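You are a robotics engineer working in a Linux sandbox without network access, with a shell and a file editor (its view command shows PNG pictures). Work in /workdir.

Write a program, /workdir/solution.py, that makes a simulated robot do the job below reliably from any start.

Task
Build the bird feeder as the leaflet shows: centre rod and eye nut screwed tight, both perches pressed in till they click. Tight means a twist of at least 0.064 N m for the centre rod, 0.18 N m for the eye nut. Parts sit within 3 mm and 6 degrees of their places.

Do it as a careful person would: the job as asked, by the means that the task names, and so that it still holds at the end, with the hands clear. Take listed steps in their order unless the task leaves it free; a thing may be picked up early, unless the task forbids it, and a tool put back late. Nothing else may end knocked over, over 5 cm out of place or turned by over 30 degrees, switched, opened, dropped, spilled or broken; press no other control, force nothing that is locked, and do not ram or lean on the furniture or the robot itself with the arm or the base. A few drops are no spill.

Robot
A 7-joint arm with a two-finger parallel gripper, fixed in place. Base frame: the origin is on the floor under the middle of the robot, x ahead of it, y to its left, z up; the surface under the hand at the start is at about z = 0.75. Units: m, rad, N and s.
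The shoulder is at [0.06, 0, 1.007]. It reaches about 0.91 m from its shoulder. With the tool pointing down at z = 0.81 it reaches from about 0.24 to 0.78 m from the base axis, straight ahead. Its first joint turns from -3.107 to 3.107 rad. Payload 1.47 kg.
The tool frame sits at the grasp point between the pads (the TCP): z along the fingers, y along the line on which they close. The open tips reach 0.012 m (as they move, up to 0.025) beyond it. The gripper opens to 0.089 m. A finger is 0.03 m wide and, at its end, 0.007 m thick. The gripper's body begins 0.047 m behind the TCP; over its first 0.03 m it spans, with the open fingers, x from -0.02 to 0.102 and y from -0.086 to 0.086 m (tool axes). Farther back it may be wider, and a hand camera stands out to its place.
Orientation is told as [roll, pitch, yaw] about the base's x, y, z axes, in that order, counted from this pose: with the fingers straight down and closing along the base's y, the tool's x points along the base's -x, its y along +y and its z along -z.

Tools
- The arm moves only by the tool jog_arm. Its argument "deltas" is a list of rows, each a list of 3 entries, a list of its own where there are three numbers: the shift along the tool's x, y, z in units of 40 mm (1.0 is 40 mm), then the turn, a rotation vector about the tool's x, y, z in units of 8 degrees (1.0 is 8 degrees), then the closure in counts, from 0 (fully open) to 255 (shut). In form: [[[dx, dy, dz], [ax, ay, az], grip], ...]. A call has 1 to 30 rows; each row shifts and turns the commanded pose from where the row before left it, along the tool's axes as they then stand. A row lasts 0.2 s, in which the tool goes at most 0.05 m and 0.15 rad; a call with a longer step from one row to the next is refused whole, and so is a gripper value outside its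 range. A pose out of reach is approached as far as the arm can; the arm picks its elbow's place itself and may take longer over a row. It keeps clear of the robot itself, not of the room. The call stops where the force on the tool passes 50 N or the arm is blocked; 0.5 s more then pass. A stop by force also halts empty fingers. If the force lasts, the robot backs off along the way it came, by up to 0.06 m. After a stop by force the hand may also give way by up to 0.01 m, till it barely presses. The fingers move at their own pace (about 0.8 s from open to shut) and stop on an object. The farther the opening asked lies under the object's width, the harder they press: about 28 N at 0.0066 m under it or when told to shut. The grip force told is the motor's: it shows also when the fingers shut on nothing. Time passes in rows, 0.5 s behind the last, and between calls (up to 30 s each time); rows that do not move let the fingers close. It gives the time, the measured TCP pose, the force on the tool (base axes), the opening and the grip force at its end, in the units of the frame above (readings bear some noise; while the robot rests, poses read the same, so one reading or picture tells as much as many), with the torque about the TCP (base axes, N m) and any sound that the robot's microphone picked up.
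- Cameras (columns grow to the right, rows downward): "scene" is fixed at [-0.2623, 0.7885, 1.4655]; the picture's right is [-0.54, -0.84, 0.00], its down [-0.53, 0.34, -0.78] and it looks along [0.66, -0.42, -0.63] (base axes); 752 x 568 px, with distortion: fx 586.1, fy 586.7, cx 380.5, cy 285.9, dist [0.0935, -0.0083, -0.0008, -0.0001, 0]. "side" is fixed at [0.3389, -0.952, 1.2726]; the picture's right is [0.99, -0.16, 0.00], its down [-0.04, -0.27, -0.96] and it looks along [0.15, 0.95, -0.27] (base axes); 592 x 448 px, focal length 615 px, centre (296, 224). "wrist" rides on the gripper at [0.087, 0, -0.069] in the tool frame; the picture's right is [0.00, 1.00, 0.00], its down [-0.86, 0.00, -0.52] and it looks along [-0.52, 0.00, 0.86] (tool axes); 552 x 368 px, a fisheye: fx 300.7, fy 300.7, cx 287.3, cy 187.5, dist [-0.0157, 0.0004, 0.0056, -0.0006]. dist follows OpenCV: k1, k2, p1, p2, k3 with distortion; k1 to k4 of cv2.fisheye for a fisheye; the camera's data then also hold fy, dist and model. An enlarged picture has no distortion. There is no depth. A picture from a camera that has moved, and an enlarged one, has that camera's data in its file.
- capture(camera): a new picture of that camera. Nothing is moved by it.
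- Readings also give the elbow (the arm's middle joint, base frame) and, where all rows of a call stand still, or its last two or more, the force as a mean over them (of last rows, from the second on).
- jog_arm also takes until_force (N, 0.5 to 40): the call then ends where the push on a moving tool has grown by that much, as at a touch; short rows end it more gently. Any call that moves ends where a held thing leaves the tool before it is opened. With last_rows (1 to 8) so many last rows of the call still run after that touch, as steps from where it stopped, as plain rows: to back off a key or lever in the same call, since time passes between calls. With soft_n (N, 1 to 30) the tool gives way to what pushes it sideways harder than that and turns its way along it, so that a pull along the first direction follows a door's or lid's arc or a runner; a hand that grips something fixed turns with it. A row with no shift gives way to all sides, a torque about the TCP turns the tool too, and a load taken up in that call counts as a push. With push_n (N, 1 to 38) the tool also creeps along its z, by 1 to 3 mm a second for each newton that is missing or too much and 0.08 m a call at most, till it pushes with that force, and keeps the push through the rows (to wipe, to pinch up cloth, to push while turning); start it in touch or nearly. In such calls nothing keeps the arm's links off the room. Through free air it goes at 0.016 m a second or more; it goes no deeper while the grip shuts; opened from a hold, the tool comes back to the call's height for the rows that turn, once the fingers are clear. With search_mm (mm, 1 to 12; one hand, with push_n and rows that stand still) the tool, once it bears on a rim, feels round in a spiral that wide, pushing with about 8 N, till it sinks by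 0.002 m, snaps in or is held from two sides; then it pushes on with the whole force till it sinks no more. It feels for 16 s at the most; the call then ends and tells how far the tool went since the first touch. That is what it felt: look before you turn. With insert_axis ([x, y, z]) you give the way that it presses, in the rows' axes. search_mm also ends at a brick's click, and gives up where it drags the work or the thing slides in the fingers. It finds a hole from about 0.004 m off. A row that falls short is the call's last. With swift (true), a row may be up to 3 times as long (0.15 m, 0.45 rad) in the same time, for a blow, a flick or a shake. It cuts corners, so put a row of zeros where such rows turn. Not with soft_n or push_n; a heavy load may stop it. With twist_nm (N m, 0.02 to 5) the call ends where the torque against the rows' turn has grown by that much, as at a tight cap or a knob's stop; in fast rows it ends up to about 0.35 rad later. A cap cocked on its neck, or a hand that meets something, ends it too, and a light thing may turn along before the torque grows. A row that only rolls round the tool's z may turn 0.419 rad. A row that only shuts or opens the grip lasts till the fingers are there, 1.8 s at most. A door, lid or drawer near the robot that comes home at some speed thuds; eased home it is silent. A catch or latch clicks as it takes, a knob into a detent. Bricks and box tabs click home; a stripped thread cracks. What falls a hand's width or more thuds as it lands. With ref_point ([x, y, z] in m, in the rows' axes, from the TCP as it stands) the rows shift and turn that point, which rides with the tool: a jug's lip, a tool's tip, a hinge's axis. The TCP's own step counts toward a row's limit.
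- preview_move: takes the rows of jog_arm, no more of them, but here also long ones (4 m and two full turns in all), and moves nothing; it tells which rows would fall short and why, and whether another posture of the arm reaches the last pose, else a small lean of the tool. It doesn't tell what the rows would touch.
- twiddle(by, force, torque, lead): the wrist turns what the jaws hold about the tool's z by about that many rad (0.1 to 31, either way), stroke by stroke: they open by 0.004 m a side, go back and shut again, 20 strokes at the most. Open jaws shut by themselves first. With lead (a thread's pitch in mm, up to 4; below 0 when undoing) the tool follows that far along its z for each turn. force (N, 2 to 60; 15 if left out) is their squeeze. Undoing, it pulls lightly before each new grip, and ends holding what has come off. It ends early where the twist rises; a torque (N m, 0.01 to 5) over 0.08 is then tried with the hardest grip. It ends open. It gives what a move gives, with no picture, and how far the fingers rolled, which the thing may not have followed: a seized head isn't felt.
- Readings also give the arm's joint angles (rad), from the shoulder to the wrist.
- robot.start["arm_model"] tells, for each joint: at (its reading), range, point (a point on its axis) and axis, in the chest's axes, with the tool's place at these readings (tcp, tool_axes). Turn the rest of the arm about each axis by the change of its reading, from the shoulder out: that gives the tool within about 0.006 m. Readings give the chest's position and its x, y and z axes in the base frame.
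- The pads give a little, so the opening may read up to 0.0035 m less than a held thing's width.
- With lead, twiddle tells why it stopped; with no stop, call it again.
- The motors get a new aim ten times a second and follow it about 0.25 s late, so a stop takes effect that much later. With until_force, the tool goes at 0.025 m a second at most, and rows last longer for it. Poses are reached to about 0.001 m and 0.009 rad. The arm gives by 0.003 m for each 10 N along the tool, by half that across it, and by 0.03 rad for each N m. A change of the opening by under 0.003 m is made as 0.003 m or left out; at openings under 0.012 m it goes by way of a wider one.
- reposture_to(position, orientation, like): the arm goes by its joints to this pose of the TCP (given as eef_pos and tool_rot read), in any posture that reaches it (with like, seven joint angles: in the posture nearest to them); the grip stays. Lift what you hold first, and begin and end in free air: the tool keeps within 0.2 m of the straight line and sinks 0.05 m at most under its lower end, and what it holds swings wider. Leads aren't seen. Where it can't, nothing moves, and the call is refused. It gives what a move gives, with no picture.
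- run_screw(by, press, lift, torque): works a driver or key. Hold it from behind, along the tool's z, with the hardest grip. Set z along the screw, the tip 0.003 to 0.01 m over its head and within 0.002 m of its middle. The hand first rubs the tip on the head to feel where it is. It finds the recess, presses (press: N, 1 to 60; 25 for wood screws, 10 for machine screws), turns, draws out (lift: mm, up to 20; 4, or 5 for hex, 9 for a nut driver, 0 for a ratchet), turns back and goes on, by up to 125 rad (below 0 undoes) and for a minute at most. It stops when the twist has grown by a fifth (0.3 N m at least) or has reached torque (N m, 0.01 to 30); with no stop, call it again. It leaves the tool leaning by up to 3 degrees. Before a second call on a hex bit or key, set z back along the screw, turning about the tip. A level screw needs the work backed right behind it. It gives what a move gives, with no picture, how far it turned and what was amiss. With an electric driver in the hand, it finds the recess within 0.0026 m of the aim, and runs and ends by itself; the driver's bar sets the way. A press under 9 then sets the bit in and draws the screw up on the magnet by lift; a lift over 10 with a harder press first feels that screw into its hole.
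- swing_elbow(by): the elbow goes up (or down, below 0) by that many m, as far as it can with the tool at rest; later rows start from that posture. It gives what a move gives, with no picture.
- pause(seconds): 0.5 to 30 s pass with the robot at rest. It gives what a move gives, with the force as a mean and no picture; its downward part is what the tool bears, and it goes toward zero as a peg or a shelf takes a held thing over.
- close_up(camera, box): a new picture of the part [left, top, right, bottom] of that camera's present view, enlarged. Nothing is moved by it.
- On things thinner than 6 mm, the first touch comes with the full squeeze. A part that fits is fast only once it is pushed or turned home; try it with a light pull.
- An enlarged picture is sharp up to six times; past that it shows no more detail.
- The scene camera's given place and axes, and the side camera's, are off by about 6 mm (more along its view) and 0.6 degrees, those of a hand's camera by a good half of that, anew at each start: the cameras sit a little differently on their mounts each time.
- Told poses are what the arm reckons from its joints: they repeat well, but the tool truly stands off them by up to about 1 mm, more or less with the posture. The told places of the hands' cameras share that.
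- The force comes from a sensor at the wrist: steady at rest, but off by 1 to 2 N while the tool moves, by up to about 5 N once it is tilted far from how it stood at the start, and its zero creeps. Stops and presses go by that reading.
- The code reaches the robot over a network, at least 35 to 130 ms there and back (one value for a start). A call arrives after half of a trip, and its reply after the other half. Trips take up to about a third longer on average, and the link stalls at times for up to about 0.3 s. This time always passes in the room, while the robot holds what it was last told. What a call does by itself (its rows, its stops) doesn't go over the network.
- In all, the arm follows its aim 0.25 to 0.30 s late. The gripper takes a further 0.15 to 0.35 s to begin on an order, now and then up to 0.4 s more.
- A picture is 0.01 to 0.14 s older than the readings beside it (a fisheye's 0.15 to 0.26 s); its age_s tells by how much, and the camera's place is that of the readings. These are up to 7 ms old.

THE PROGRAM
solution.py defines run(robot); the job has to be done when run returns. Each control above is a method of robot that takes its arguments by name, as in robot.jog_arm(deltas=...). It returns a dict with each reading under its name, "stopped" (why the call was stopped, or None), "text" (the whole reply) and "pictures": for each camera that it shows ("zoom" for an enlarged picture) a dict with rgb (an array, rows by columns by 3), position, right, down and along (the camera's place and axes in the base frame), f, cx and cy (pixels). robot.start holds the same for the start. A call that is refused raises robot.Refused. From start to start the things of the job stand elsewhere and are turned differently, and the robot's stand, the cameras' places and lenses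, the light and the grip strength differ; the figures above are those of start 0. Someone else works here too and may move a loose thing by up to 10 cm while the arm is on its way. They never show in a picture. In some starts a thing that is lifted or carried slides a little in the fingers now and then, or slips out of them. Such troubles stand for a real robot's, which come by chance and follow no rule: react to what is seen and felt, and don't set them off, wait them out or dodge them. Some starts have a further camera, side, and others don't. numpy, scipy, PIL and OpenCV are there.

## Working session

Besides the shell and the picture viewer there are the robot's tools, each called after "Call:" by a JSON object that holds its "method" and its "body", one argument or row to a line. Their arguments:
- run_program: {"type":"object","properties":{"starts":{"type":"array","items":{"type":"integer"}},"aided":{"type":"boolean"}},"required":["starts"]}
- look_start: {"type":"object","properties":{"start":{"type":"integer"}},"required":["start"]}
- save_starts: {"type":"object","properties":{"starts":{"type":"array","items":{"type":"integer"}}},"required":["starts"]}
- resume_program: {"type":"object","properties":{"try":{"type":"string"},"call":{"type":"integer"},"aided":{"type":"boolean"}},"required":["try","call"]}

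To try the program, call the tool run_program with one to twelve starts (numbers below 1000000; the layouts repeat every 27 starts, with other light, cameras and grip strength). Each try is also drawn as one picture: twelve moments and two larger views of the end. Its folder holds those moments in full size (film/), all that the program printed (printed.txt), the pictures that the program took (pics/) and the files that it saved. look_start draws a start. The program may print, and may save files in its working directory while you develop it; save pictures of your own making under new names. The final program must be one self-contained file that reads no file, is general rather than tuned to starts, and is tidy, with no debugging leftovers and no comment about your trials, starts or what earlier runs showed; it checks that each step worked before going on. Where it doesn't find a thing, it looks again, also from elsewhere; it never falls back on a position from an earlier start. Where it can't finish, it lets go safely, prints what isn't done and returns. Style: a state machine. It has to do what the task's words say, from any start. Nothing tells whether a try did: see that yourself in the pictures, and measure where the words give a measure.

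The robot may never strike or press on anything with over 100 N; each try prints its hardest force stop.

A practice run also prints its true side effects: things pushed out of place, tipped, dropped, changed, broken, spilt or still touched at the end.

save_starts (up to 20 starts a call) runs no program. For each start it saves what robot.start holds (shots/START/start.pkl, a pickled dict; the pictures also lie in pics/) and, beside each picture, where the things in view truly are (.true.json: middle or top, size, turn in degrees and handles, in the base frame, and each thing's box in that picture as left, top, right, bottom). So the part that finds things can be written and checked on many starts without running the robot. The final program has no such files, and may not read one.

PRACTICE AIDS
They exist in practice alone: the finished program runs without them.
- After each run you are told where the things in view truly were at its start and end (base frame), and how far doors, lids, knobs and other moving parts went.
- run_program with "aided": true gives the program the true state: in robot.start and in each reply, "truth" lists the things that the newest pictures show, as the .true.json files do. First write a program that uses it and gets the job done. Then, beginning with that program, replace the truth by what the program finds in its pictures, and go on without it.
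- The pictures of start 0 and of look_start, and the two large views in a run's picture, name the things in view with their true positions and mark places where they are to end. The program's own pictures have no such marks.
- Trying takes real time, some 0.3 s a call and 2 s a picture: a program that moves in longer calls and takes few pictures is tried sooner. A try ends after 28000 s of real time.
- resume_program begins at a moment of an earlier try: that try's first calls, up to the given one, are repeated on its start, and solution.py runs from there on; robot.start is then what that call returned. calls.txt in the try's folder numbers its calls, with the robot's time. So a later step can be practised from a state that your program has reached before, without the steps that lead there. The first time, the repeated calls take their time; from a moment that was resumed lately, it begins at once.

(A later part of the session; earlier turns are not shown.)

```bash
cd /workdir/dev; cat src/i_build.py
```

```text
# ----------------------------------------------------------------------------------------------
# The job, as a state machine: each state does one step, checks it and returns the next state
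# ----------------------------------------------------------------------------------------------
class Builder:
    PATIENCE = 30
    TROUBLES = (Setback, ValueError, IndexError)

    def __init__(self, robot):
        self.arm, self.bench = Arm(robot), Bench()
        self.pilot, self.planner = Pilot(self.arm, self.bench), Planner(self.arm, self.bench)
        self.eyes = Eyes(robot, self.arm, self.bench, self.pilot)
        self.views = [View(picture) for picture in robot.start["pictures"].values()]
        self.part = self.plan = self.target = self.trouble = None
        self.tries = self.misses = self.measures = self.strokes = 0
        self.slack = 0.0

    def work(self, state):
        while state:
            on_state(self, state)
            try:
                state = state()
            except self.TROUBLES as trouble:
                trace("SETBACK", trouble if isinstance(trouble, Setback) else traceback.format_exc()[-900:])
                self.tell(trouble)
                self.trouble = trouble
                self.tries += 1
                state = self.recover if self.tries < self.PATIENCE else self.give_up

    def tell(self, news):
        print(f"{(self.part.name if self.part else 'feeder floor').capitalize()}: {news}.")

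    # ---- getting to know the bench ----

    def find_board(self):
        """Finds the feeder floor in the pictures at hand, else in new ones from all over the table."""
        bench = self.bench
        bench.board = None
        board = find_floor(self.views, bench.level)
        for bearing in rad([0, 45, -45, 90, -90]):
            spot = (450 * np.cos(bearing), 450 * np.sin(bearing), bench.level)
            if board is None and self.eyes.go_to_see(spot, 450, bearing + np.pi, 0):
                board = find_floor([self.eyes.wide()], bench.level)
        if board is None:
            self.views = self.eyes.from_the_room()
            raise Setback("the feeder floor is not to be seen")
        bench.board = board if board[:3, 1] @ board[:3, 3] > 0 else board @ HALF_TURN
        return self.calibrate

    def calibrate(self):
        """Looks at the floor from all round, to learn how the hand camera sits."""
        board, self.views = self.bench.board, []
        ahead, way_round = heading(board[:3, 3]), 1 if self.arm.joints[6] < 0 else -1
        for azimuth, slant in rad([(40, 31), (110, 10), (180, 25), (250, 42), (320, 15)]):
            if self.eyes.go_to_see(apply(board, FLOOR_TOP * Z), 330, ahead - way_round * azimuth, slant):
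                self.views.append(self.eyes.close(apply(board, FLOOR.corners), 20))
        self.eyes.calibrate(self.views, height_known=False)
        return self.touch_floor

    def touch_floor(self):
        """Feels the height of the floor with the tips of the shut fingers."""
        arm, bench = self.arm, self.bench
        tools = [bench.board @ shift(x, -50, FLOOR_TOP + tip_depth(0)) @ yaw @ DOWN
                 for x in (92, -92) for yaw in turns_about(Z, 4)]
        tools = [tool for tool in tools if self.pilot.can_stand(raised(tool, 20), 6)]
        if not tools:
            raise Setback("the floor is out of reach")
        tool = min(tools, key=lambda tool: apart(arm.aim, tool)[1])
        self.pilot.open_to(0)
        self.pilot.travel(raised(tool, 20))
        arm.trim()
        touched = arm.follow([raised(tool, -18)], step=1.3, until_force=2)
        bench.board = raised(bench.board, (arm.pose - tool)[2, 3])
        arm.rise(30)
        miss = self.eyes.calibrate(self.views, height_known=True)
        trace("calibrated", miss, bench.board[:3, 3], deg6(difference(UPRIGHT, self.eyes.correction)))
        if not touched or miss > 0.28:
            raise Setback("the floor is not where it was seen")
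        self.pilot.open_to(WIDE_OPEN)
        return self.survey

    def overview(self):
        """Pictures of the whole board from above."""
        board, views = self.bench.board, []
        for x in (-330, -110, 110, 330):
            if self.eyes.go_to_see(apply(board, (x, 0, 0)), 380, heading(-board[:3, 1]), 0):
                views.append(self.eyes.close(apply(board, rectangle(x, 10, 0, 480, 480)), 0))
        return views

    def find(self, part, views, near=None):
        """Notes where the pictures, or closer looks at what they hint at, show a part. Says whether they do."""
        tried = []
        for find in Hunt(part, views, self.bench).finds(near):
            centre = apply(find.pose, part.shape.centre)
            trace("find", part.name, centre, find.merit, find.fullness, find.share)
            if len(tried) < 3 and all(np.linalg.norm(centre - other) > 25 for other in tried):
                tried.append(centre)
                pose = find.pose if find.fullness > 0.4 and find.share > 0.6 else self.look_closely(part, find.pose)
                if pose is not None:
                    self.bench.note(part, pose)
                    return True
        return False

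    def look_closely(self, part, pose):
        """The pose in which close looks show a part that lies about here, or None."""
        centre = apply(pose, part.shape.centre)
        self.views = self.eyes.look_round(centre, part.shape, 2 if part.rack is None else 3)
        if not self.views:
            return None
        finds = Hunt(part, self.views, self.bench).finds(centre, [pose])
        trace("close", [(round(float(f.merit)), round(float(f.fullness), 2), round(float(f.share), 2)) for f in finds[:3]])
        best = finds[0]
        sure = best.seated or best.fullness > 0.2 and best.share > 0.45 or best.fullness > 0.8 and best.share > 0.3
        return best.pose if sure else None

    def survey(self):
        """Sees which way round the board lies, and where the leaflet and the loose parts are."""
        bench, views = self.bench, self.overview()
        racks = [fit(FITTINGS, bench.board @ way, views, (2, 2, 0.5, 0.1, 0.1, 0.5)) for way in (UPRIGHT, HALF_TURN)]
        trace("racks", [round(float(r.share), 2) for r in racks])
        if abs(racks[1].share - racks[0].share) < 0.05:
            raise Setback("the racks are not to be made out")
        if racks[1].share > racks[0].share:
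            bench.board = bench.board @ HALF_TURN
        self.eyes.calibrate_room()
        bench.leaflet = find_leaflet(views + self.eyes.from_the_room()[:1], bench.board, bench.things())
        trace("leaflet", None if bench.leaflet is None else bench.leaflet[:3, 3])
        for part in sorted(bench.parts, key=lambda part: -np.ptp(part.shape.bounds, axis=0).prod()):
            if part.pose is None:
                self.find(part, views)
        return self.choose

    # ---- fetching a part ----

    def choose(self):
        """Goes on to the next step of the leaflet."""
        part = next((part for part in self.bench.parts if not part.fitted), None)
        if part is None:
            return self.inspect
        self.part, self.plan, self.tries, self.misses, self.strokes = part, None, 0, 0, 0
        return self.search if part.pose is None else self.locate

    def search(self):
        """Looks for the part round where it was last, then over the whole bench."""
        part, bench, eyes = self.part, self.bench, self.eyes
        self.pilot.open_to(WIDE_OPEN)
        if part.pose is not None:
            point = apply(bench.board, apply(part.pose, part.shape.centre) * (1, 1, 0))
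            views = [eyes.close(ball(point, 170), 0) for azimuth, slant in rad([(180, 0), (125, 35), (235, 35)])
                     if eyes.go_to_see(point, 370, heading(point) + azimuth + 0.3 * CHANCE.normal(), slant)]
            if self.find(part, views, point):
                return self.locate
        if self.find(part, self.overview()) or self.find(part, eyes.from_the_room()):
            return self.locate
        self.tries += 4
        raise Lost("it is not to be seen")

    def look_in_seat(self):
        """The part's pose, if a close look shows it about where it is thought to be in its rack or place; else None."""
        part, bench = self.part, self.bench
        pose, others = bench.pose(part), bench.things(part, BOARD)
        self.views = self.eyes.look_round(apply(pose, part.shape.centre), part.shape)
        seen, loose = (fit(part.shape, pose, self.views, spread, others, shift(part.shape.centre))
                       for spread in ((2.5, 2.5, 0.3, 0.05, 0.05, 1), (3, 3, 4, part.sway, 3, 3)))
        trace("seen at", seen.share, loose.share, deg6(difference(seen.pose, loose.pose)))
        if part.near(part.pose, part.place) or loose.share > seen.share + 0.12:
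            seen = loose
        return seen.pose if seen.share > 0.45 else None

    def locate(self):
        """Takes a close look at where the part is thought to be. A grip after which it has toppled counts as failed."""
        part, bench = self.part, self.bench
        pose = bench.pose(part)
        seated = part.seated(part.pose)
        seen = self.look_in_seat() if seated else self.look_closely(part, pose)
        if seen is None:
            raise Lost("it is not where it was")
        show(self.views, part.shape, seen, bench.things(part))
        trace("moved", deg6(difference(pose, seen)), true_at(self, seen))
        bench.note(part, seen)
        distance, angle = part.kind.error(seen, pose)
        if self.plan and np.sin(angle) > 0.35:
            part.fumbled.append(self.plan.grip.pose)
        if distance > 12 + part.shape.radius / 4:
            raise Setback("it has moved")
        if part.kind is CUP or part.kind is GABLE and not seated:
            bench.note(part, self.right_way_round(seen))
        if part.sits() and part.fast:
            part.fitted = True
            return self.choose
        return self.press if part.kind is PERCH and part.engaged() else self.take

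    def right_way_round(self, pose):
        """The pose of a cup or a gable wall with its hollows on the right side, after more looks if need be."""
        kind, others = self.part.kind, self.bench.things(self.part)
        right = read_mark(kind.mark, pose, self.views, others)
        for side in SIDES:
            if right is None:
                azimuth = heading(side * pose[:3, :3] @ kind.mark.facing)
                views = self.eyes.look_at(apply(pose, kind.shape.centre), kind.shape, azimuth, rad(52), 30)
                right = read_mark(kind.mark, pose, self.views + views, others)
        return pose if right is None else right

    def adopt(self, plan):
        self.plan, self.target = plan, inverse(self.bench.board) @ plan.put.pose

    def take(self):
        """Has a last look from just above the part, and grips it."""
        part, bench, arm = self.part, self.bench, self.arm
        self.tries += 1
        if self.tries >= self.PATIENCE:
            raise Setback("it does not come to its place")
        plan = self.planner.plan(part)
        if plan is None:
            return self.shove
        trace("plan", plan.cost, plan.final, plan.grip.spare, plan.grip.width, np.array(plan.grip.point), plan.grip.pose[:3, 2], np.degrees(apart(plan.grip.skew, UPRIGHT)[1]), plan.take.pose[2, :3], plan.put.pose[2, :3])
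        self.adopt(plan)
        self.measures = 0
        pose, grip, others = plan.take.pose, plan.grip.skew @ plan.grip.pose, bench.things(part)
        self.pilot.open_to(plan.take.opening)
        self.pilot.travel(backed(pose @ grip, Planner.HOVER))
        arm.trim()
        view = self.eyes.close(apply(pose, part.shape.corners), 14)
        level = inverse(pose) @ shift(apply(pose, part.shape.centre))
        seen = fit(part.shape, pose, [view], (2, 2, 0.3, 0.2, 0.2, 2), others, level)
        show([view], part.shape, seen.pose, others)
        trace("hover", seen.share, deg6(difference(pose @ level, seen.pose @ level)))
        if seen.share < 0.35:
            raise Setback("it has moved")
        tool = fit(part.shape, pose, [view, *self.views], (1, 1, 0.3, 0.1, 0.1, 1), others, level, False).pose @ grip
        scraping = plan.grip.spare and bench.room(hand_shape(round(plan.grip.width)), tool, others, 2) < 1.6
        part.fumbled.append(plan.grip.pose)
        stopped = arm.follow([backed(tool, Planner.HOVER - 8), backed(tool, -1.2 * scraping)], step=5, until_force=5)
        if stopped and apart(arm.pose, tool)[0] > 2.5:
            raise Setback("the fingers met something")
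        arm.set_gap(0)
        trace("gap", arm.gap, arm.force, deg6(difference(tool, arm.pose)), stopped)
        if not self.grips_it():
            raise (Lost if arm.gap < 1 else Setback)("the fingers did not get it")
        part.fast = False
        self.pilot.held = inverse(plan.grip.pose @ motion(difference(tool, arm.pose) * (1, 0, 1, 0, 1, 0)))
        if part.twist and part.engaged():
            return self.screw
        self.pilot.load, arm.snapped = part, False
        return self.lift

    def shove(self):
        """Pushes a part that offers no grip to a freer place, with the shut fingers."""
        part, arm = self.part, self.arm
        if part.seated(part.pose):
            raise Setback("the fingers can't get at it")
        tool, way = self.planner.shove(part)
        trace("NOTE shove", way @ self.bench.board[:3, :3], tool[:3, 2], apply(inverse(self.bench.board) @ tool, tip_depth(0) * Z))
        self.pilot.open_to(0)
        self.pilot.travel(raised(tool, 30))
        arm.trim()
        if arm.follow([raised(tool, 6), raised(tool, -1.5)], step=2, until_force=2):
            if (arm.pose - tool)[2, 3] > 2.5:
                raise Setback("the fingers met something")
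            arm.move(raised(arm.aim, 0.6))
        arm.follow([shift(way) @ arm.aim], step=4, until_force=6)
        trace("shoved", arm.force, arm.reply["stopped"])
        back = shift(-6 * unit(way)) @ arm.aim
        self.bench.note(part, shift((back - tool)[:3, 3] * (1, 1, 0)) @ self.bench.pose(part))
        arm.move(back)
        arm.rise(30)
        self.pilot.open_to(WIDE_OPEN)
        return self.locate

    def lift(self):
        """Lifts the part a little, and sets it down again for a new grip if it has slid or swung far."""
        part, arm = self.part, self.arm
        start = arm.aim
        arm.rise(25, backed)
        if not self.holding():
            raise Lost("it slipped out of the fingers")
        slide = self.slide_seen()
        if np.linalg.norm(slide * (1, 1, 1, 0, 30, 0)) > 10 and len(part.fumbled) < 6:
            trace("NOTE put back")
            arm.follow([start], step=2.5, until_force=3)
            self.let_go(self.plan.take.opening)
            return self.locate
        part.fumbled.pop()
        return self.carry

    def grips_it(self):
        width = self.plan.grip.width
        return max(width - 3.5, 0.8) < self.arm.gap < width + 3

    def holding(self):
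        return self.pilot.load is not None and self.grips_it()
< truncated lines 291-380 >
...(GABLE, TROUGH, CUP):
            return self.tilt_in
        return self.slide_in if part.kind is PANE else self.lower

    def measure(self):
        """Holds the part up to the fixed cameras, to see how it lies in the fingers now."""
        self.measures += 1
        self.eyes.show_to_room()
        self.allow_for(self.slide_seen())
        if np.dot(apart(self.pilot.held, inverse(self.plan.grip.pose)), (1, 60)) > 8:
            self.adopt(self.planner.mended(self.part, self.plan, self.pilot.held))
            trace("NOTE mended", self.plan.final, self.target[:3, 3])
        return self.carry

    # ---- putting it in ----

    def state(self, tag):
        trace(tag, self.height(), deg6(difference(self.bench.board @ shift(self.target[:3, 3]), self.arm.pose @ self.pilot.held @ inverse(self.target) @ shift(self.target[:3, 3]))),
              self.arm.force, self.arm.gap, (self.arm.reply["stopped"] or "")[:20])

    def guide(self, poses, force, step=4.0):
        """Takes the held part through poses on the board. Says whether it met less than this force."""
        return not self.arm.follow([self.tool_for(pose) for pose in poses], step, 0.04, until_force=force)

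    def tilt_in(self):
        """Sets one corner into its slot, slides it against the walls, and rights the part on the way down."""
        part, target = self.part, self.target
        across = (1, 0) if self.misses % 2 == 0 else (0.8, 0.6)
        half, tilt, inside = {GABLE: ((6, 30), (8, 3.5), (2.6, 3.5)),
                              TROUGH: ((62, 3), (2, 12), (3.5, 2.2)),
                              CUP: np.outer((17, 8, 3.2), across)}[part.kind]
        inside = np.multiply(inside, (1, 1.35, 0.7)[self.misses % 3])
        hand = apply(inverse(self.bench.board), self.tool_for(target)[:3, 3])
        sides = np.where(np.abs(target[:2, 3]) > 1, np.sign(target[:2, 3]), np.copysign(1, hand[:2])) * np.sign(half)
        corner = target[:3, 3] + np.append(sides * half, part.rim)
        lean = np.cross(Z, np.append(sides * rad(tilt), 0))

        def pose(inward, depth, share):
            return shift(-np.append(sides * inward, depth)) @ about(corner, share * lean) @ raised(target, part.rim)

        self.guide([pose(inside, -6, 1)], 6, step=8)
        for stage, force in (((inside, 2, 1), 6), ((-1.3, 2.8, 1), 10), ((-1, 3.8, 0), 10)):
            self.guide([pose(*stage)], force)
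            self.state("stage")
        self.guide([raised(target, 2), raised(target, -0.5)], 6)
        self.state("down")
        if part.rim - 4 < self.height() < part.rim + 2 and part.kind is not TROUGH:
            self.arm.feel_for_hole(3)
            self.state("felt")
        if 1.5 < self.height() < part.rim - 2.5:
            self.arm.follow([raised(self.arm.aim, -self.height() - 2)], step=4, until_force=12)
            self.state("down")
        if self.height() > part.rim - 4:
            raise Setback("it does not go in")
        return self.release

    def slide_in(self):
        """Hooks one end of a pane into its groove, then the other, each from the low side of the gable's slope."""
        target = self.target
        side = np.sign(target[1, 3])
        end = np.copysign(1, apply(inverse(self.bench.board), self.tool_for(target)[:3, 3])[0])
        higher = (0, 1, -1)[self.misses % 3]

        def pose(along, first, second):
            first, second = (np.array([x * 53.5, side * out, GROOVE_LIP - target[2, 3] + up + higher])
                             for x, (out, up) in ((end, first), (-end, second)))
            tilt = turn(np.cross(end * X, unit(first - second)))
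            foot = target[:3, 3]
            return shift(foot + first + end * along * X) @ tilt @ shift(-foot - end * 53.5 * X) @ target

        for stage in ((-1.5, (3, 5), (3, 13)), (-1.5, (3, 0.6), (3, 8.6)), (-1.5, (-1.4, 0.6), (-1, 8.6)),
                      (-1.5, (-0.8, -3), (-0.8, 5)), (1.4, (0, -3), (3, 5)), (1.4, (0, -3.5), (3, 0.6)),
                      (1.4, (0, -3.5), (-1.5, 0.6)), (1.2, (0, -5), (-1.1, -4)), (0, (0, -9), (0, -9))):
            if not self.guide([pose(*stage)], 4):
                self.state(str(stage))
                raise Setback("it does not go in")
        self.guide([raised(target, -1)], 5)
        self.state("down")
        if self.height() > 9:
            raise Setback("it does not go in")
        return self.release

    def lower(self):
        """Lowers a part straight, and feels for the way where it meets a rim."""
        part, arm = self.part, self.arm
        for twist in rad([0, 0.5, -1, 1.5, -2]):
            arm.follow([raised(arm.aim, -self.height() - 1.5)], step=4, until_force=5)
            self.state("down")
            if self.height() < 3:
                return self.centre_grip if part.twist else self.release
            if self.height() > part.rim + 3:
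                break
            arm.follow([about(apply(arm.aim @ self.pilot.held, (0, 0, 0)), twist * Z) @ arm.aim])
            arm.feel_for_hole(3)
            self.state("felt")
        raise Setback("it does not go in")

    def centre_grip(self):
        """Takes a new grip on a part that stands on its thread, if it has slid off the axis of the hand."""
        arm = self.arm
        tool = arm.aim @ self.pilot.held @ self.plan.grip.pose
        self.bench.note(self.part, arm.pose @ self.pilot.held)
        self.pilot.load = None
        if np.dot(apart(arm.aim, tool), (1, 40)) > 2:
            arm.set_gap(self.plan.take.opening)
            arm.move(tool, step=3)
            arm.set_gap(0)
            self.pilot.held = inverse(self.plan.grip.pose)
        return self.screw

    def twist_on(self, angle, **options):
        """Turns the held part on its thread. Says whether the twist stopped it."""
        arm = self.arm
        stopped = arm.follow([arm.aim @ shift(0, 0, share * angle / (2 * np.pi)) @ turn(Z * share * angle)
                              for share in (0.5, 1)], swing=0.2, **options)
        self.bench.note(self.part, arm.pose @ self.pilot.held)
        return stopped

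    def grip_anew(self):
        """Lets go, takes the wrist half a turn back, and grips again at the height that the thread has reached."""
        arm = self.arm
        arm.set_gap(20 if self.part.kind is ROD else 44)
        self.slack = arm.twist
        back = raised(arm.aim, max(-self.height() - self.part.release - 1, 0))
        arm.move(*[back @ turn(-Z * np.pi * share) for share in (0.5, 1)], swing=0.4)
        arm.set_gap(0)
        if not self.grips_it():
            raise Setback("the fingers did not get it")

    def screw(self):
        """Turns the part by half turns, with a new grip after each, till it resists."""
        while self.strokes < 36:
            self.strokes += 1
            if self.arm.joints[6] > 1.0:
                self.grip_anew()
            stopped = self.twist_on(min(1.5 - self.arm.joints[6], np.pi), twist_nm=0.04 + 0.35 * self.part.twist)
            if stopped or self.strokes < 3: self.state(f"stroke {self.strokes} {self.arm.joints[6]} {self.arm.reply['moment']}")
            if stopped:
                return self.tighten
        self.strokes = 0
        raise Setback("it does not come tight")

    def tighten(self):
        """Turns on in small steps till the twist is well over what is asked."""
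        part, arm = self.part, self.arm
        log = []
        for step in range(30):
            if arm.joints[6] > 2.4:
                self.grip_anew()
            self.twist_on(0.1)
            first = self.slack - arm.twist
            arm.rest(1)
            lasting = self.slack - arm.twist
            log.append((round(first * 100), round(lasting * 100)))
            if lasting > 1.25 * part.twist + 0.01 or first > 2 * part.twist + 0.01:
                trace("twist", self.slack, log)
                self.tell(f"tight at {max(first, lasting):.2f} N m")
                part.place = shift(part.place[:3, 3]) @ turn(Z * heading(part.pose[:3, 0]))
                return self.release
            if step > 1 and first < 0.035 + 0.1 * part.twist:
                break
        trace("NOTE not tight yet", self.slack, log)
        return self.screw

    def let_go(self, opening):
        self.arm.set_gap(opening)
        self.pilot.load = None
        self.arm.rise(30, backed)

    def release(self):
        part = self.part
        part.pose, part.fast = raised(part.place, part.release * (part.kind is PERCH)), part.kind is not PERCH
        self.let_go(self.plan.put.opening)
        return self.press if part.kind is PERCH else self.check

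    def press(self):
        """Presses a perch into its clips with the tips of the shut fingers, harder each time, till it clicks."""
        part, arm = self.part, self.arm
        tool = self.planner.press(part)
        self.pilot.open_to(0)
        self.pilot.travel(raised(tool, 18))
        arm.trim()
        for force in (12, 20, 28, 35, 40):
            way = [raised(tool, 8), raised(tool, -3 - 0.6 * force)]
            if not arm.follow(way[force > 12:], step=1.5, until_force=force):
                raise Setback("it is not in its clips")
            height = (arm.pose - tool)[2, 3]
            trace("press", force, height, deg6(difference(tool, arm.pose)), arm.force, arm.snapped)
            if height < 1.6 and (arm.snapped or force == 40):
                self.tell("it has clicked" if arm.snapped else "it is pressed home")
                arm.snapped, part.fast, part.pose = False, True, part.place
                arm.rise(30)
                self.pilot.open_to(WIDE_OPEN)
                return self.check
        raise Setback("it does not click")

    def check(self):
        """Looks, from more sides if need be, whether the part sits in its place."""
        part, bench, self.views = self.part, self.bench, []
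        centre = apply(bench.board @ part.place, part.shape.centre)
        inward = heading(bench.board[:3, :3] @ -part.place[:3, 3]) if part.place[:2, 3].any() else heading(centre)
        pivot = shift(part.shape.centre)
        for veer, slant in rad([(-40, 45), (40, 45), (0, 10), (100, 35)]):
            views = self.eyes.look_at(centre, part.shape, inward + veer, slant, 30)
            if views and not self.views:
                self.see_floor([self.eyes.close(apply(bench.board, FLOOR.corners), 5)], bench.things(FLOOR, BOARD))
                views += self.eyes.from_the_room(apply(bench.board @ part.place, part.shape.corners))
            self.views += views
            others = [*bench.things(part, FLOOR), (FLOOR, raised(bench.board, -1))]
            seen = fit(part.shape, bench.board @ part.place, self.views, (1, 1, 5, part.sway, 3, 1), others, pivot)
            bench.note(part, seen.pose)
            trace("check", len(self.views), seen.share, seen.length, deg6(difference(part.place @ pivot, part.pose @ pivot)), true_at(self, bench.board @ part.place))
            if seen.share > 0.55 and seen.length > 30 and part.sits():
                show(self.views, part.shape, seen.pose, others)
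                if part.kind is CUP:
                    bench.note(part, self.right_way_round(seen.pose))
                part.fitted = part.sits()
                break
        if part.kind is PANE and self.tries < 8 and self.walls_splayed():
            part.fitted = part.fast = False
        if not part.fitted:
            raise Setback("it does not sit in its place")
        part.pose = part.place
        return self.choose

    def walls_splayed(self):
        """Whether the gable walls lean apart, as they do where a pane has missed a groove."""
        bench, tops = self.bench, []
        for wall in (part for part in bench.parts if part.kind is GABLE):
            seen = fit(wall.shape, bench.pose(wall), self.views, (0.5, 0.5, 0.5, 0.5, 4, 0.5), bench.things(wall))
            tops.append(apply(seen.pose if seen.share > 0.45 else bench.pose(wall), 85 * Z))
        trace("walls", np.linalg.norm(tops[0] - tops[1]))
        return np.linalg.norm(tops[0] - tops[1]) > 116.5

    # ---- trouble, and the end ----

    def recover(self):
        """Gets the hand clear after a setback, and picks the step to go on with."""
        arm, pilot, part = self.arm, self.pilot, self.part
        if self.holding():
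            self.misses += 1
            arm.rise(np.clip(part.rim + 15 - self.height(), 5, 160))
            if self.misses % 3 == 0 and not part.near(part.pose, part.rack):
                self.turn_back()
                return self.carry
            return self.measure
        if pilot.load is not None:
            self.bench.note(part, self.bench.laid_flat(part.kind, arm.pose @ pilot.held))
            self.trouble = Lost(self.trouble)
        self.let_go(max(arm.gap, self.plan.take.opening if self.plan else WIDE_OPEN))
        if part is None:
            return self.find_board
        return self.search if part.pose is None or isinstance(self.trouble, Lost) else self.locate

    def turn_back(self):
        """Changes the plan, so that the part goes back to where it was taken from."""
        self.adopt(self.plan._replace(put=self.plan.take, settled=self.plan.take.pose, final=False))

    def give_up(self):
        """Puts back what is in the fingers, and lets go."""
        trace("GIVE UP")
        if self.holding():
            with contextlib.suppress(*self.TROUBLES):
                self.arm.rise(40)
                self.turn_back()
                self.carry()
            with contextlib.suppress(*self.TROUBLES):
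                self.arm.follow([raised(self.arm.aim, -self.height() - 8)], step=3, until_force=3)
        with contextlib.suppress(*self.TROUBLES):
            self.let_go(max(self.arm.gap, self.plan.take.opening if self.plan else WIDE_OPEN))
        self.tell("given up")
        return self.report

    def inspect(self):
        """Has a last look at the feeder from above, and goes back to a part that has left its place."""
        bench, views = self.bench, []
        for azimuth in rad([60, 120]):
            if self.eyes.go_to_see(apply(bench.board, 50 * Z), 380, heading(bench.board[:3, 0]) + azimuth, rad(25)):
                views.append(self.eyes.close(apply(bench.board, ball(50 * Z, 150)), 0))
        self.see_floor(views, bench.things(FLOOR, BOARD))
        for part in bench.parts:
            seen = fit(part.shape, bench.pose(part), views, (1, 1, 1, 1, 1, 1), bench.things(part, FLOOR))
            trace("inspect", part.name, seen.share, seen.length)
            if seen.length > 40 and seen.share < 0.3 and not part.doubted:
                part.fitted, part.doubted = False, True
        return self.report if all(part.fitted for part in bench.parts) else self.choose

    def report(self):
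        missing = [part.name for part in self.bench.parts if not part.fitted]
        print(f"Not done: {', '.join(missing)}." if missing else "The bird feeder is built.")


def run(robot):
    builder = Builder(robot)
    builder.work(builder.find_board)
```

```bash
cd /workdir/dev; cat src/h_plan.py
```

```text
# ----------------------------------------------------------------------------------------------
# Choosing grips
# ----------------------------------------------------------------------------------------------
Stance = collections.namedtuple("Stance", "cost pose opening")
Plan = collections.namedtuple("Plan", "cost grip take put settled final")


class Planner:
    """Chooses how to take a part and how to set it down, within reach and clear of all things."""

    STEEPEST = rad(68)
    HOVER = 48

    def __init__(self, arm, bench):
        self.arm, self.bench = arm, bench

    def leaning(self, tools):
        """What the hand's lean costs in these poses."""
        lean = np.arccos(np.clip(-tools[..., 2, 2], -1, 1))
        return np.where(lean < self.STEEPEST, (lean / rad(35)) ** 2 + 1.5 * np.maximum(-tools[..., 2, 0], 0), np.inf)

    def strain(self, tool, rise):
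        """The cost of a pose for the arm: without bounds where it is out of reach."""
        low = self.arm.kinematics.solve(tool)
        high = None if low is None else self.arm.kinematics.solve(backed(tool, rise))
        if high is None or abs(high[6] - low[6]) > 1:
            return np.inf
        beyond = np.maximum([0.95 - high[3], abs(low[4]) - 0.8, 0.3 - low[5], abs(low[6]) - 2.5], 0)
        return beyond @ (2, 0.3, 2.5, 1)

    def stance(self, part, grip, pose, margins, rise, bound=np.inf):
        """The best of the equal poses of a part for this grip, with the opening for it, or None.

        The open fingers keep one of the margins from the part, and the hand can draw back so far.
        """
        things, best = self.bench.things(part), None
        poses = pose @ np.array(part.kind.twins)
        costs = self.leaning(poses @ grip.pose)
        for cost, twin in zip(np.sort(costs), poses[np.argsort(costs)]):
            if cost >= bound - 0.02:
                break
            tool = twin @ grip.pose
            for margin in margins:
                opening = min(round(grip.width + 2 * margin), int(WIDE_OPEN))
                room = self.bench.room(hand_shape(round(grip.width)), tool, things, 8.0)
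                for height in range(0, int(rise) + 1, 12):
                    if room >= 0.4:
                        room = self.bench.room(hand_shape(opening), backed(tool, height),
                                               things + [(part.shape, twin)] * (grip.spare and height > 0), room)
                total = cost + 1.5 / room - 1.5 / 8 + 4 / margin - 4 / margins[0] if room >= 0.4 else np.inf
                if total < bound:
                    total += self.strain(tool, rise)
                if total < bound:
                    best, bound = Stance(total, twin, opening), total
                if room > 4:
                    break
        return best

    def take(self, part, grip, pose, bound=np.inf):
        return self.stance(part, grip._replace(pose=grip.skew @ grip.pose), pose, (8, 5, 3), self.HOVER, bound)

    @staticmethod
    def price(part, grip):
        """The cost of a grip, with more for each like it that has failed."""
        return grip.cost + 3 * sum(np.dot(apart(grip.pose, pose), (1, 40)) < 12 for pose in part.fumbled)

    @staticmethod
    def finishes(part, grip):
        """Whether a grip is fit for putting the part in."""
        return not grip.spare and not (part.twist and grip.pose[2, 2] > -0.999)

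    def direct(self, part, pose):
        """The best plan that takes a part from this pose to its place in one grip, or None."""
        best = None
        goal = self.bench.board @ raised(part.place, part.release)
        for grip in sorted(part.kind.plain_grips, key=lambda grip: grip.cost):
            price = self.price(part, grip)
            bound = (np.inf if best is None else best.cost) - price
            take = self.finishes(part, grip) and self.take(part, grip, pose, bound)
            put = take and self.stance(part, grip, goal, (2,), part.rim + 20, bound - take.cost)
            if put:
                best = Plan(price + take.cost + put.cost, grip, take, put, goal, True)
        return best

    def press(self, part):
        """The tool's pose with the tips of the shut fingers on a perch that is in its place."""
        choices = [(grip.cost + stance.cost, stance.pose @ grip.pose) for grip in FINGERTIPS
                   if (stance := self.stance(part, grip, self.bench.board @ part.place, (0.5,), 36))]
        if not choices:
            raise Setback("it is out of reach")
        return min(choices, key=lambda choice: choice[0])[1]

    def handiness(self, point, room):
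        """How good a place with so much room round it is for working there."""
        return room - abs(np.linalg.norm(point[:2]) - 470) / 5

    def spots(self, part):
        """Free places on the board, well apart, within easy reach and not tried again and again, the best first."""
        things = self.bench.things(part, BOARD)
        rated = []
        for x, y in itertools.product(range(-360, 361, 20), range(-125, 116, 20)):
            point = apply(self.bench.board, (x, y, 0))
            probes = point + np.outer((5, 60, 120), Z)
            room = min(shape.distance(apply(inverse(pose), probes), 90.0) for shape, pose in things)
            if room > 30:
                visits = sum(np.linalg.norm((point - other)[:2]) < 70 for other in part.visited)
                rated.append((self.handiness(point, room) - 40 * max(visits - 1, 0), point))
        spots = []
        for _, point in sorted(rated, key=lambda item: -item[0]):
            if len(spots) < 5 and all(np.linalg.norm(point - other) > 80 for other in spots):
                spots.append(point)
        return spots

    def stops(self, part):
        """Where a part can wait for another grip: for each way of resting, a list of stops for each spot."""
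        kind, bench, spots = part.kind, self.bench, self.spots(part)

        def free(stops, *ground):
            things = bench.things(part, *ground)
            return [stop for stop in stops if bench.room(kind.shape, stop.settled, things, 3) >= 3]

        def at(spot, rest):
            poses = [shift(spot - apply(pose, kind.shape.centre) * (1, 1, 0)) @ pose
                     for pose in kind.headings(rest, 12)]
            return free([Stop(pose, pose) for pose in poses], BOARD)

        ways = [[at(spot, rest) for spot in spots] for rest in kind.steady_rests]
        ways += [[free([Stop(*bench.board @ np.array(nook))], BOARD, FLOOR, FITTINGS)] for nook in kind.nooks]
        return [[stops for stops in way if stops] for way in ways if any(way)]

    def ease(self, kind, pose, relief=None):
        """For each grip, a lower bound of its cost at this pose; without bounds where the hand would dig in."""
        tools = (pose @ np.array(kind.twins))[:, None] @ np.array([grip.pose for grip in kind.grips])
        costs, widths = self.leaning(tools), np.array([round(grip.width) for grip in kind.grips])
        for width in set(widths.tolist()):
            chosen = np.isfinite(costs) & (widths == width)
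            corners = np.concatenate([hand_shape(width).corners, hand_shape(width + 6).solids[0].corners,
                                      hand_shape(width + 6).solids[1].corners])
            points = corners @ tools[chosen][:, :3, :3].transpose(0, 2, 1) + tools[chosen][:, None, :3, 3]
            ground = self.bench.ground(pose[:3, 3]) if relief is None else relief.heights(points)
            costs[chosen] += np.where((points[..., 2] - ground).min(1) < 0.3, np.inf, 0)
        return costs.min(0)

    def plan(self, part):
        """The first move of the shortest series that brings a part to its place, or None.

        A part that is seen very nearly flat on the ground may also be taken as lying just so.
        """
        pose = self.bench.pose(part)
        flat = self.bench.laid_flat(part.kind, pose)
        poses = [pose] + [flat] * int(np.abs(apply(flat - pose, part.shape.corners)).max() < 2.5)
        return next(filter(None, (self.direct(part, pose) for pose in poses)), None) or Detour(self, part).plan(poses)

    def mended(self, part, plan, held):
        """The plan for a part that has slid in the fingers: as before if that still works, else to the easiest stop."""
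        grip = plan.grip._replace(pose=inverse(held))
        put = self.stance(part, grip, plan.put.pose, (2,), 36)
        if put:
            return plan._replace(put=put, settled=plan.settled @ inverse(plan.put.pose) @ put.pose)
        bound = np.inf
        for stop in joined(joined(self.stops(part))):
            put = self.stance(part, grip, stop.put, (4, 2), 36, bound)
            if put:
                bound = put.cost
                plan = plan._replace(put=put, settled=stop.settled @ inverse(stop.put) @ put.pose, final=False)
        return plan

    def behind(self, part, direction):
        """A pose of the shut fingers, as low as can be, from which they can push a part in a direction; or None."""
        bench, hand, thing = self.bench, hand_shape(0), (part.shape, self.bench.pose(part))
        centre, corners = apply(thing[1], part.shape.centre), apply(thing[1], part.shape.corners)
        for height, lean, side in itertools.product(np.arange(corners[:, 2].min() + 1, corners[:, 2].max(), 4),
                                                    rad([0, 20, -20]), SIDES):
            tool = frame((*centre[:2], height + 7 * abs(lean)), side * direction, pointing(heading(direction), lean))
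            tools = [shift(-back * direction) @ tool @ shift(-tip_depth(0) * Z)
                     for back in np.arange(part.shape.radius + 20, 0, -3)]
            touch = next((k for k, tool in enumerate(tools) if bench.room(hand, tool, [thing], 1, False) < -0.5), 0)
            tool = tools[touch - 3]
            if touch > 2 and self.strain(tool, 30) < 3 and all(
                    bench.room(hand, raised(tool, rise), bench.things(), 0.5) >= 0.5 for rise in (0, 12, 30)):
                return tool
        return None

    def shove(self, part):
        """Where to put the shut fingers beside a part, and the shift with which they push it to a freer place."""
        bench, shape, pose = self.bench, part.shape, self.bench.pose(part)
        centre, things = apply(pose, shape.centre), bench.things(part)
        start, rated = bench.room(shape, raised(pose, 1.5), things, 1.0), []
        for direction in ring((0, 0, 0), 1, count=24):
            tool = self.behind(part, direction)
            for way in np.outer(range(12, 121 * (tool is not None), 12), direction):
                ground = bench.ground(centre + way)
                if (bench.room(shape, shift(way + 1.5 * Z) @ pose, things, 1.0) < start - 1
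                        or bench.room(hand_shape(0), shift(way + 7 * direction) @ tool, things, 0.4) < 0.4
                        or ground < min(bench.level, bench.ground(centre))):
                    break
                flat = bench.laid_flat(part.kind, shift(way) @ pose)
                under = [BOARD] * int(ground >= bench.level) + [FLOOR] * int(ground > bench.level)
                overhang = TABLE_EDGE + 70 - apply(inverse(bench.board) @ flat, shape.corners)[:, 1].min()
                room = bench.room(shape, flat, bench.things(part, *under), 30.0, table=False) - max(overhang, 0) / 2
                rating = self.handiness(centre + way, 4 * room) - abs(np.linalg.norm(way) - 40) / 8
                rated.append((rating + 3 * CHANCE.normal(), tool, way + 7 * direction))
        if not rated:
            raise Setback("the fingers can't get at it")
        return max(rated, key=lambda item: item[0])[1:]


class Detour:
    """Finds how to bring a part to its place by way of stops, at each of which it gets a new grip.

    The outlooks have, for each way of resting and each grip, a lower bound of the cost of setting the part down so
    and finishing from there: the first in one more move, the second in two, and so on.
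    """

    MOST_STOPS = 4
    EFFORT = 12000

    def __init__(self, planner, part):
        self.planner, self.part, self.ways = planner, part, planner.stops(part)
        self.prices = np.array([planner.price(part, grip) for grip in part.kind.grips])
        self.relief = Relief(planner.bench.board, planner.bench.things(part))
        self.settings, self.outlets, self.outlooks, self.effort = {}, {}, [], 0
        puts, takes = (np.array([planner.ease(part.kind, way[0][0][k]) for way in self.ways]) for k in (0, 1))
        onward = np.where([planner.finishes(part, grip) for grip in part.kind.grips],
                          planner.ease(part.kind, planner.bench.board @ raised(part.place, part.release)), np.inf)
        while self.ways and len(self.outlooks) < self.MOST_STOPS:
            self.outlooks.append(puts + (takes + onward + self.prices).min(1, keepdims=True))
            onward = self.outlooks[-1].min(0)

    def plan(self, poses):
        """The best first move, from one of these poses, of a series with as few stops as can be; or None."""
        for later, pose in itertools.product(range(len(self.outlooks)), poses):
            self.effort = 0
            plans = list(itertools.islice(self.moves(pose, later), 6))
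            if plans:
                return min(plans, key=lambda plan: plan.cost)
        return None

    def moves(self, pose, later):
        """The moves from a pose to a stop after which so many later stops are enough."""
        part, planner = self.part, self.planner
        costs = self.prices + self.outlooks[later].min(0)
        costs += planner.ease(part.kind, pose, self.relief)
        for index in np.argsort(costs)[:min(150, np.isfinite(costs).sum())]:
            grip = part.kind.grips[index]
            self.effort += 1
            take = self.effort < self.EFFORT and planner.take(part, grip, pose)
            if take and (index, later) not in self.settings:
                self.settings[index, later] = self.setting(index, later)
            if take and self.settings[index, later]:
                cost, put, settled = self.settings[index, later]
                yield Plan(self.prices[index] + take.cost + cost, grip, take, put, settled, False)

    def setting(self, index, later):
        """How to set the part down in a grip so that it can go on: the cost, the stance and the pose it settles in."""
        grip, costs = self.part.kind.grips[index], self.outlooks[later][:, index]
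        for way in np.argsort(costs)[:np.isfinite(costs).sum()]:
            for stops in self.ways[way]:
                self.effort += len(stops)
                puts = [(put, stop) for stop in stops
                        if (put := self.planner.stance(self.part, grip, stop.put, (4, 2), 36))]
                for put, stop in sorted(puts, key=lambda pair: pair[0].cost):
                    if self.goes_on(stop, later):
                        cost = put.cost + costs[way] - self.planner.leaning(put.pose @ grip.pose)
                        return cost, put, stop.settled @ inverse(stop.put) @ put.pose
        self.outlooks[later][:, index] = np.inf
        return None

    def goes_on(self, stop, later):
        """Whether the part can be brought from a stop to its place with so many later stops."""
        if (id(stop), later) not in self.outlets:
            self.outlets[id(stop), later] = (next(self.moves(stop.settled, later - 1), None) if later
                                             else self.planner.direct(self.part, stop.settled))
        return self.outlets[id(stop), later] is not None
```

```bash
cd /workdir/dev; cat src/f_world.py
```

```text
# ----------------------------------------------------------------------------------------------
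# The bench, and ways across it
# ----------------------------------------------------------------------------------------------
class Relief:
    """A map of how high things stand, which errs on the low side near their edges."""

    CELL, REACH = 3, np.array([600, 360])

    def __init__(self, board, things):
        self.board = board
        cells = np.stack(np.meshgrid(*[np.arange(-reach, reach, self.CELL) for reach in self.REACH], TABLE_TOP), -1)
        shares = first_hit(things, apply(board, 1e5 * Z), apply(board, cells.reshape(-1, 3))).reshape(cells.shape[:2])
        self.map = cv2.erode(board[2, 3] + TABLE_TOP + (1 - shares) * 1e5, np.ones((3, 3), np.uint8))

    def heights(self, points):
        local = apply(inverse(self.board), points)[..., :2]
        cells = (np.clip(local + self.REACH, 0, 2 * self.REACH - self.CELL) / self.CELL + 0.5).astype(int)
        return self.map[cells[..., 1], cells[..., 0]]


class Bench:
    """What is known of the things before the robot."""

    HEIGHT = 762.0

    def __init__(self):
        self.board = self.leaflet = None
        self.drift = np.eye(4)
        self.parts = kit()

    def pose(self, part):
        return self.board @ part.pose

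    def note(self, part, pose):
        part.pose = inverse(self.board) @ pose

    def follow_floor(self, pose):
        """Moves the board's frame along with the floor, which has some play, while all that is not on it stays."""
        back = inverse(pose) @ self.board
        self.board = pose
        self.drift, self.leaflet = back @ self.drift, None if self.leaflet is None else back @ self.leaflet
        for part in self.parts:
            part.rack = None if part.rack is None else back @ part.rack
            if part.pose is not None and not part.near(part.pose, part.place):
                part.pose = back @ part.pose

    def things(self, *skipped):
        """Shapes with their poses in the base frame."""
        if self.board is None:
            return []
        things = [(shape, self.board if shape is FLOOR else self.board @ self.drift)
                  for shape in (BOARD, FLOOR, FITTINGS) if shape not in skipped]
        things += [(part.shape, self.pose(part)) for part in self.parts
                   if part.pose is not None and part not in skipped]
        return things + ([] if self.leaflet is None else [(LEAFLET, self.board @ self.leaflet)])

    @property
    def level(self):
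        return self.HEIGHT if self.board is None else self.board[2, 3]

    def holds(self, points):
        """Whether points lie on the board or so near it that a part may be there."""
        local = apply(inverse(self.board), points)
        return (np.abs(local[..., 0]) < 560) & (np.abs(local[..., 1] - 45) < 295)

    def coloured(self, colour):
        """The shapes that have a colour."""
        shapes = [part.shape for part in self.parts if part.kind.colour == colour]
        return shapes + {"wood": [FLOOR], "grey": [FITTINGS], "blue": [FITTINGS]}.get(colour, [])

    def ground(self, point):
        """The height of the surface under a point."""
        x, y, _ = apply(inverse(self.board), point)
        top = FLOOR_TOP if abs(x) < 120 and abs(y) < 95 else 0 if abs(x) < 410 and abs(y + 5) < 165 else TABLE_TOP
        return self.level + top

    def laid_flat(self, kind, pose):
        """A part's pose on the surface under it, in the resting pose that is nearest."""
        up = max(((pose @ twin)[:3, :3] @ rest[2, :3] for twin in kind.twins for rest in kind.rests), key=Z.dot)
        centre = apply(pose, kind.shape.centre)
        pose = about(centre, unit(np.cross(up, Z)) * angle_between(up, Z)) @ pose
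        return raised(pose, self.ground(centre) - apply(pose, kind.shape.corners)[:, 2].min())

    def room(self, shape, pose, things, limit, table=True):
        """How far a shape stays from the things and the table, counted up to the limit."""
        if table:
            limit = min(limit, apply(pose, shape.corners)[:, 2].min() - self.level - TABLE_TOP)
        back = inverse(pose)
        for other, place in things:
            if limit <= 0:
                break
            limit = shape.room(other, back @ place, limit)
        return limit


class Pilot:
    """Takes the hand, and what it holds, across the bench."""

    CLEARANCES = (65.0, 100.0, 175.0, 235.0)

    def __init__(self, arm, bench):
        self.arm, self.bench = arm, bench
        self.load, self.held = None, None

    def bodies(self):
        """The shapes that ride with the tool, with their poses in its frame."""
        bodies = [(hand_shape(round(self.arm.gap)), np.eye(4))]
        return bodies + ([] if self.load is None else [(self.load.shape, self.held)])

    def room(self, tool, limit=15.0):
        things = self.bench.things(self.load)
        for shape, pose in self.bodies():
            limit = self.bench.room(shape, tool @ pose, things, limit)
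        return limit

    def is_free(self, way):
        """Whether a way keeps its distance from all things, but for straight above its ends."""
        poses = steps(way, 12.0, 0.12)
        gone = np.cumsum([0] + [np.linalg.norm((b - a)[:2, 3]) + 100 * apart(a, b)[1]
                                for a, b in itertools.pairwise(poses)])
        first, last = (min(self.room(pose), 4) - 1.5 for pose in (poses[0], poses[-1]))
        needs = np.minimum(12.0, np.minimum(first + 0.2 * gone, last + 0.2 * (gone[-1] - gone)))
        return all(self.room(pose, need + 0.1) >= need for pose, need in zip(poses, needs) if need > 0)

    def overhead(self, pose, clearance):
        """A pose above this one with all that the arm carries so high over the board, if the arm reaches it."""
        lowest = min(apply(pose @ place, shape.corners)[:, 2].min() for shape, place in self.bodies())
        return self.arm.over(pose, self.bench.level + clearance - lowest)

    def ways(self, start, goal):
        if np.linalg.norm((goal - start)[:2, 3]) < 50 and apart(start, goal)[1] < 0.5:
            yield [goal]
        across = self.arm.route(start, goal)
        for clearance in self.CLEARANCES[self.load is None:]:
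            yield [self.overhead(pose, clearance) for pose in [start, *across]] + [goal]
        middle = shift(np.append(400 * unit((start + goal)[:2, 3]), self.bench.level + 300))
        for turned in (start, goal):
            middle[:3, :3] = turned[:3, :3]
            if self.arm.kinematics.solve(middle) is not None:
                across = self.arm.route(start, middle) + self.arm.route(middle, goal)
                yield [self.overhead(pose, self.CLEARANCES[2]) for pose in [start, *across]] + [goal]

    def can_stand(self, tool, room):
        return self.arm.kinematics.solve(tool) is not None and self.room(tool, room) >= room

    def open_to(self, gap):
        """Sets the opening of the empty fingers, higher up if they have no room for it here."""
        arm, things, height = self.arm, self.bench.things(), 0
        hands = [hand_shape(round(opening)) for opening in np.linspace(arm.gap, gap, 4)[1:]]
        while height < 120 and any(self.bench.room(hand, raised(arm.aim, height), things, 3) < 3 for hand in hands):
            height += 20
        if height:
            arm.rise(height)
        arm.set_gap(gap)

    def travel(self, goal):
        start = self.arm.aim
        for way in self.ways(start, goal):
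            if self.is_free([start, *way]):
                if len(way) > 1 and self.room(way[-2], 20) >= 20:
                    self.arm.move(*way[:-1])
                    self.arm.untwist()
                    way = way[-1:]
                return self.arm.move(*way)
        raise Setback("there is no free way")
```

```bash
cd /workdir/dev; sed -n 288,382p src/i_build.py
```

```text
    def holding(self):
        return self.pilot.load is not None and self.grips_it()

    def tool_for(self, pose):
        """The tool's pose with the held part at this pose on the board."""
        return self.bench.board @ pose @ inverse(self.pilot.held)

    def tool_at(self, height):
        """The tool's pose with the held part so high over its target."""
        return self.tool_for(raised(self.target, height))

    def height(self):
        """How high the held part is over its target."""
        centre = self.part.shape.centre
        return (apply(self.arm.pose @ self.pilot.held, centre) - apply(self.bench.board @ self.target, centre))[2]

    def carry(self):
        """Brings the part over its place, or over the spot where it is to be set down for another grip."""
        goal = self.tool_at(self.part.rim + 15 if self.plan.final else 22)
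        self.pilot.travel(self.arm.over(goal, 20))
        if not self.holding():
            raise Lost("it slipped out of the fingers")
        if self.arm.follow([goal], step=5, until_force=5):
            raise Setback("it meets something on its way down")
        return self.line_up

    def set_down(self):
        """Sets the part down for another grip; at a nook it feels for the slot."""
        in_nook = apart(self.plan.settled, self.plan.put.pose)[1] > 0.01
        for aside in (0, 1.5, -1.5, 3, -3, 4.5, -4.5) if in_nook else (0,):
            target = self.target @ shift(aside * Y)
            free = self.guide([raised(target, 17), raised(target, -8)], 2.5, step=1.5)
            self.state("set")
            if self.height() < 6:
                break
            if free:
                raise Setback("the arm does not get it down")
        self.bench.note(self.part, self.plan.settled)
        self.part.visited.append(apply(self.plan.settled, self.part.shape.centre))
        self.let_go(self.plan.put.opening)
        return self.locate

    def see_floor(self, views, others):
        """Notes where the floor has got to between its fences."""
        for spread in ((1.5, 1.5, 0.2, 0.05, 0.05, 0.5), (8, 8, 5, 2, 2, 2)):
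            floor = fit(FLOOR, self.bench.board, views, spread, others)
            trace("floor", floor.share, floor.length, deg6(difference(self.bench.board, floor.pose)))
            if floor.share > 0.72 and floor.length > 50:
                return self.bench.follow_floor(floor.pose)

    def slide_seen(self):
        """How all cameras see the part to have slid along the pads and turned on them, as a motion at the pads."""
        part, held, tool = self.part, self.pilot.held, self.arm.pose
        corners = apply(tool @ held, part.shape.corners)
        corners = np.concatenate([corners, corners - 15 * Z])
        self.views = [view.reduced(2.5 * np.linalg.norm(corners.mean(0) - view.eye))
                      for view in [self.eyes.close(corners, 16), *self.eyes.from_the_room(corners)]]
        down, others = unit(tool[2, :3] * (-1, 0, -1)), self.bench.things(part, BOARD)
        pads = inverse(held) @ PADS
        still = fit(part.shape, tool @ held, self.views, (1, 0.6, 1, 0.3, 0.7, 0.3), others, pads)
        moves = [shift(sunk * down) for sunk in (0, 11, 22)]
        if self.plan.grip.spare:
            point = apply(held, self.plan.grip.point)
            axis = Y * np.sign(np.cross(apply(held, part.shape.centre) - point, down)[1])
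            moves += [about(point, axis * swing) for swing in rad([15, 30, 45, 65, 85])]
        slid = [fit(part.shape, tool @ move @ held, self.views, (7, 0.6, 7, 0.3, 8, 0.3), others, pads)
                for move in moves]
        gains = [(support(seen) - support(still)) / (still.length + 1) for seen in slid]
        seen = slid[np.argmax(gains)]
        slide = difference(tool @ PADS, seen.pose @ pads) * (1, 0, 1, 0, 1, 0)
        trace("in hand", still.share, seen.share, still.length, np.array(gains), deg6(slide), true_at(self, tool @ held))
        if max(gains) > 0.03: show(self.views, part.shape, seen.pose, others)
        return slide * (seen.share > 0.45 and max(gains) > 0.03)

    def allow_for(self, slide):
        """Takes over so much of a slide as is more than the cameras' doubt."""
        slide = slide * np.repeat([np.linalg.norm(slide[:3]) > 2.5, abs(slide[4]) > rad(1.2)], 3)
        self.pilot.held = PADS @ motion(slide) @ inverse(PADS) @ self.pilot.held

    def line_up(self):
        """Looks at the floor, and whether the part has slid in the fingers."""
        part, bench, arm = self.part, self.bench, self.arm
        arm.trim()
        if np.linalg.norm(self.target[:2, 3]) < 100:
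            self.see_floor([self.eyes.close(apply(bench.board, FLOOR.corners), 5)],
                           [*bench.things(part, FLOOR, BOARD), (part.shape, arm.pose @ self.pilot.held)])
        slide = self.slide_seen()
        if self.measures < 2 and np.linalg.norm(slide * (1, 1, 1, 0, 100, 0)) > 2.5:
            return self.measure
        if not self.plan.final:
            return self.set_down
        if part.kind in (GABLE, TROUGH, CUP):
            return self.tilt_in
        return self.slide_in if part.kind is PANE else self.lower
```

```bash
cd /workdir/dev; cat src/b_shapes.py | sed -n 1,420p | grep -n "TABLE" ; grep -n "TABLE_EDGE" src/*.py; cat pv.py; ls /workdir/runs/033_start2722/pics | sed -n 1,5p; ls /workdir/runs/033_start2722/pics | grep -E "^0?8[5-7]" | head -30
```

```text
6:TABLE_TOP = -12.0
7:TABLE_EDGE = -204.0
119:BOARD = Shape().box(0, -5, TABLE_TOP, 820, 330, -TABLE_TOP)
120:BOARD.lines += [((x, TABLE_EDGE, TABLE_TOP), (x + 200, TABLE_EDGE, TABLE_TOP)) for x in range(-600, 600, 200)]
src/b_shapes.py:7:TABLE_EDGE = -204.0
src/b_shapes.py:120:BOARD.lines += [((x, TABLE_EDGE, TABLE_TOP), (x + 200, TABLE_EDGE, TABLE_TOP)) for x in range(-600, 600, 200)]
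src/e_find.py:103:            blocked |= on_table[..., 1] < TABLE_EDGE
src/h_plan.py:199:                overhang = TABLE_EDGE + 70 - apply(inverse(bench.board) @ flat, shape.corners)[:, 1].min()
"""pv.py run first last [size] [cols] [step] -> /tmp/a.png montage of the hand camera's pictures"""
import sys,glob,json,os
from PIL import Image
from mont import mont
a,b=int(sys.argv[2]),int(sys.argv[3])
fs=sorted((int(os.path.basename(f).split('_')[0]),f) for f in glob.glob(f'/workdir/runs/{sys.argv[1]}/pics/*.png'))
fs=[(n,f) for n,f in fs if a<=n<=b and json.load(open(f[:-3]+'json'))['position'][2]<1.25][::int(sys.argv[6]) if len(sys.argv)>6 else 1]
mont([Image.open(f) for n,f in fs],int(sys.argv[5]) if len(sys.argv)>5 else 6,'/tmp/a.png',[str(n) for n,f in fs],int(sys.argv[4]) if len(sys.argv)>4 else 240); print(len(fs))
000_scene.json
000_scene.png
000_side.json
000_side.png
000_wrist.json
085_zoom.json
085_zoom.png
086_zoom.json
086_zoom.png
087_zoom.json
087_zoom.png
863_zoom.json
863_zoom.png
864_zoom.json
864_zoom.png
865_zoom.json
865_zoom.png
866_zoom.json
866_zoom.png
871_zoom.json
871_zoom.png
874_zoom.json
874_zoom.png
879_zoom.json
879_zoom.png
```

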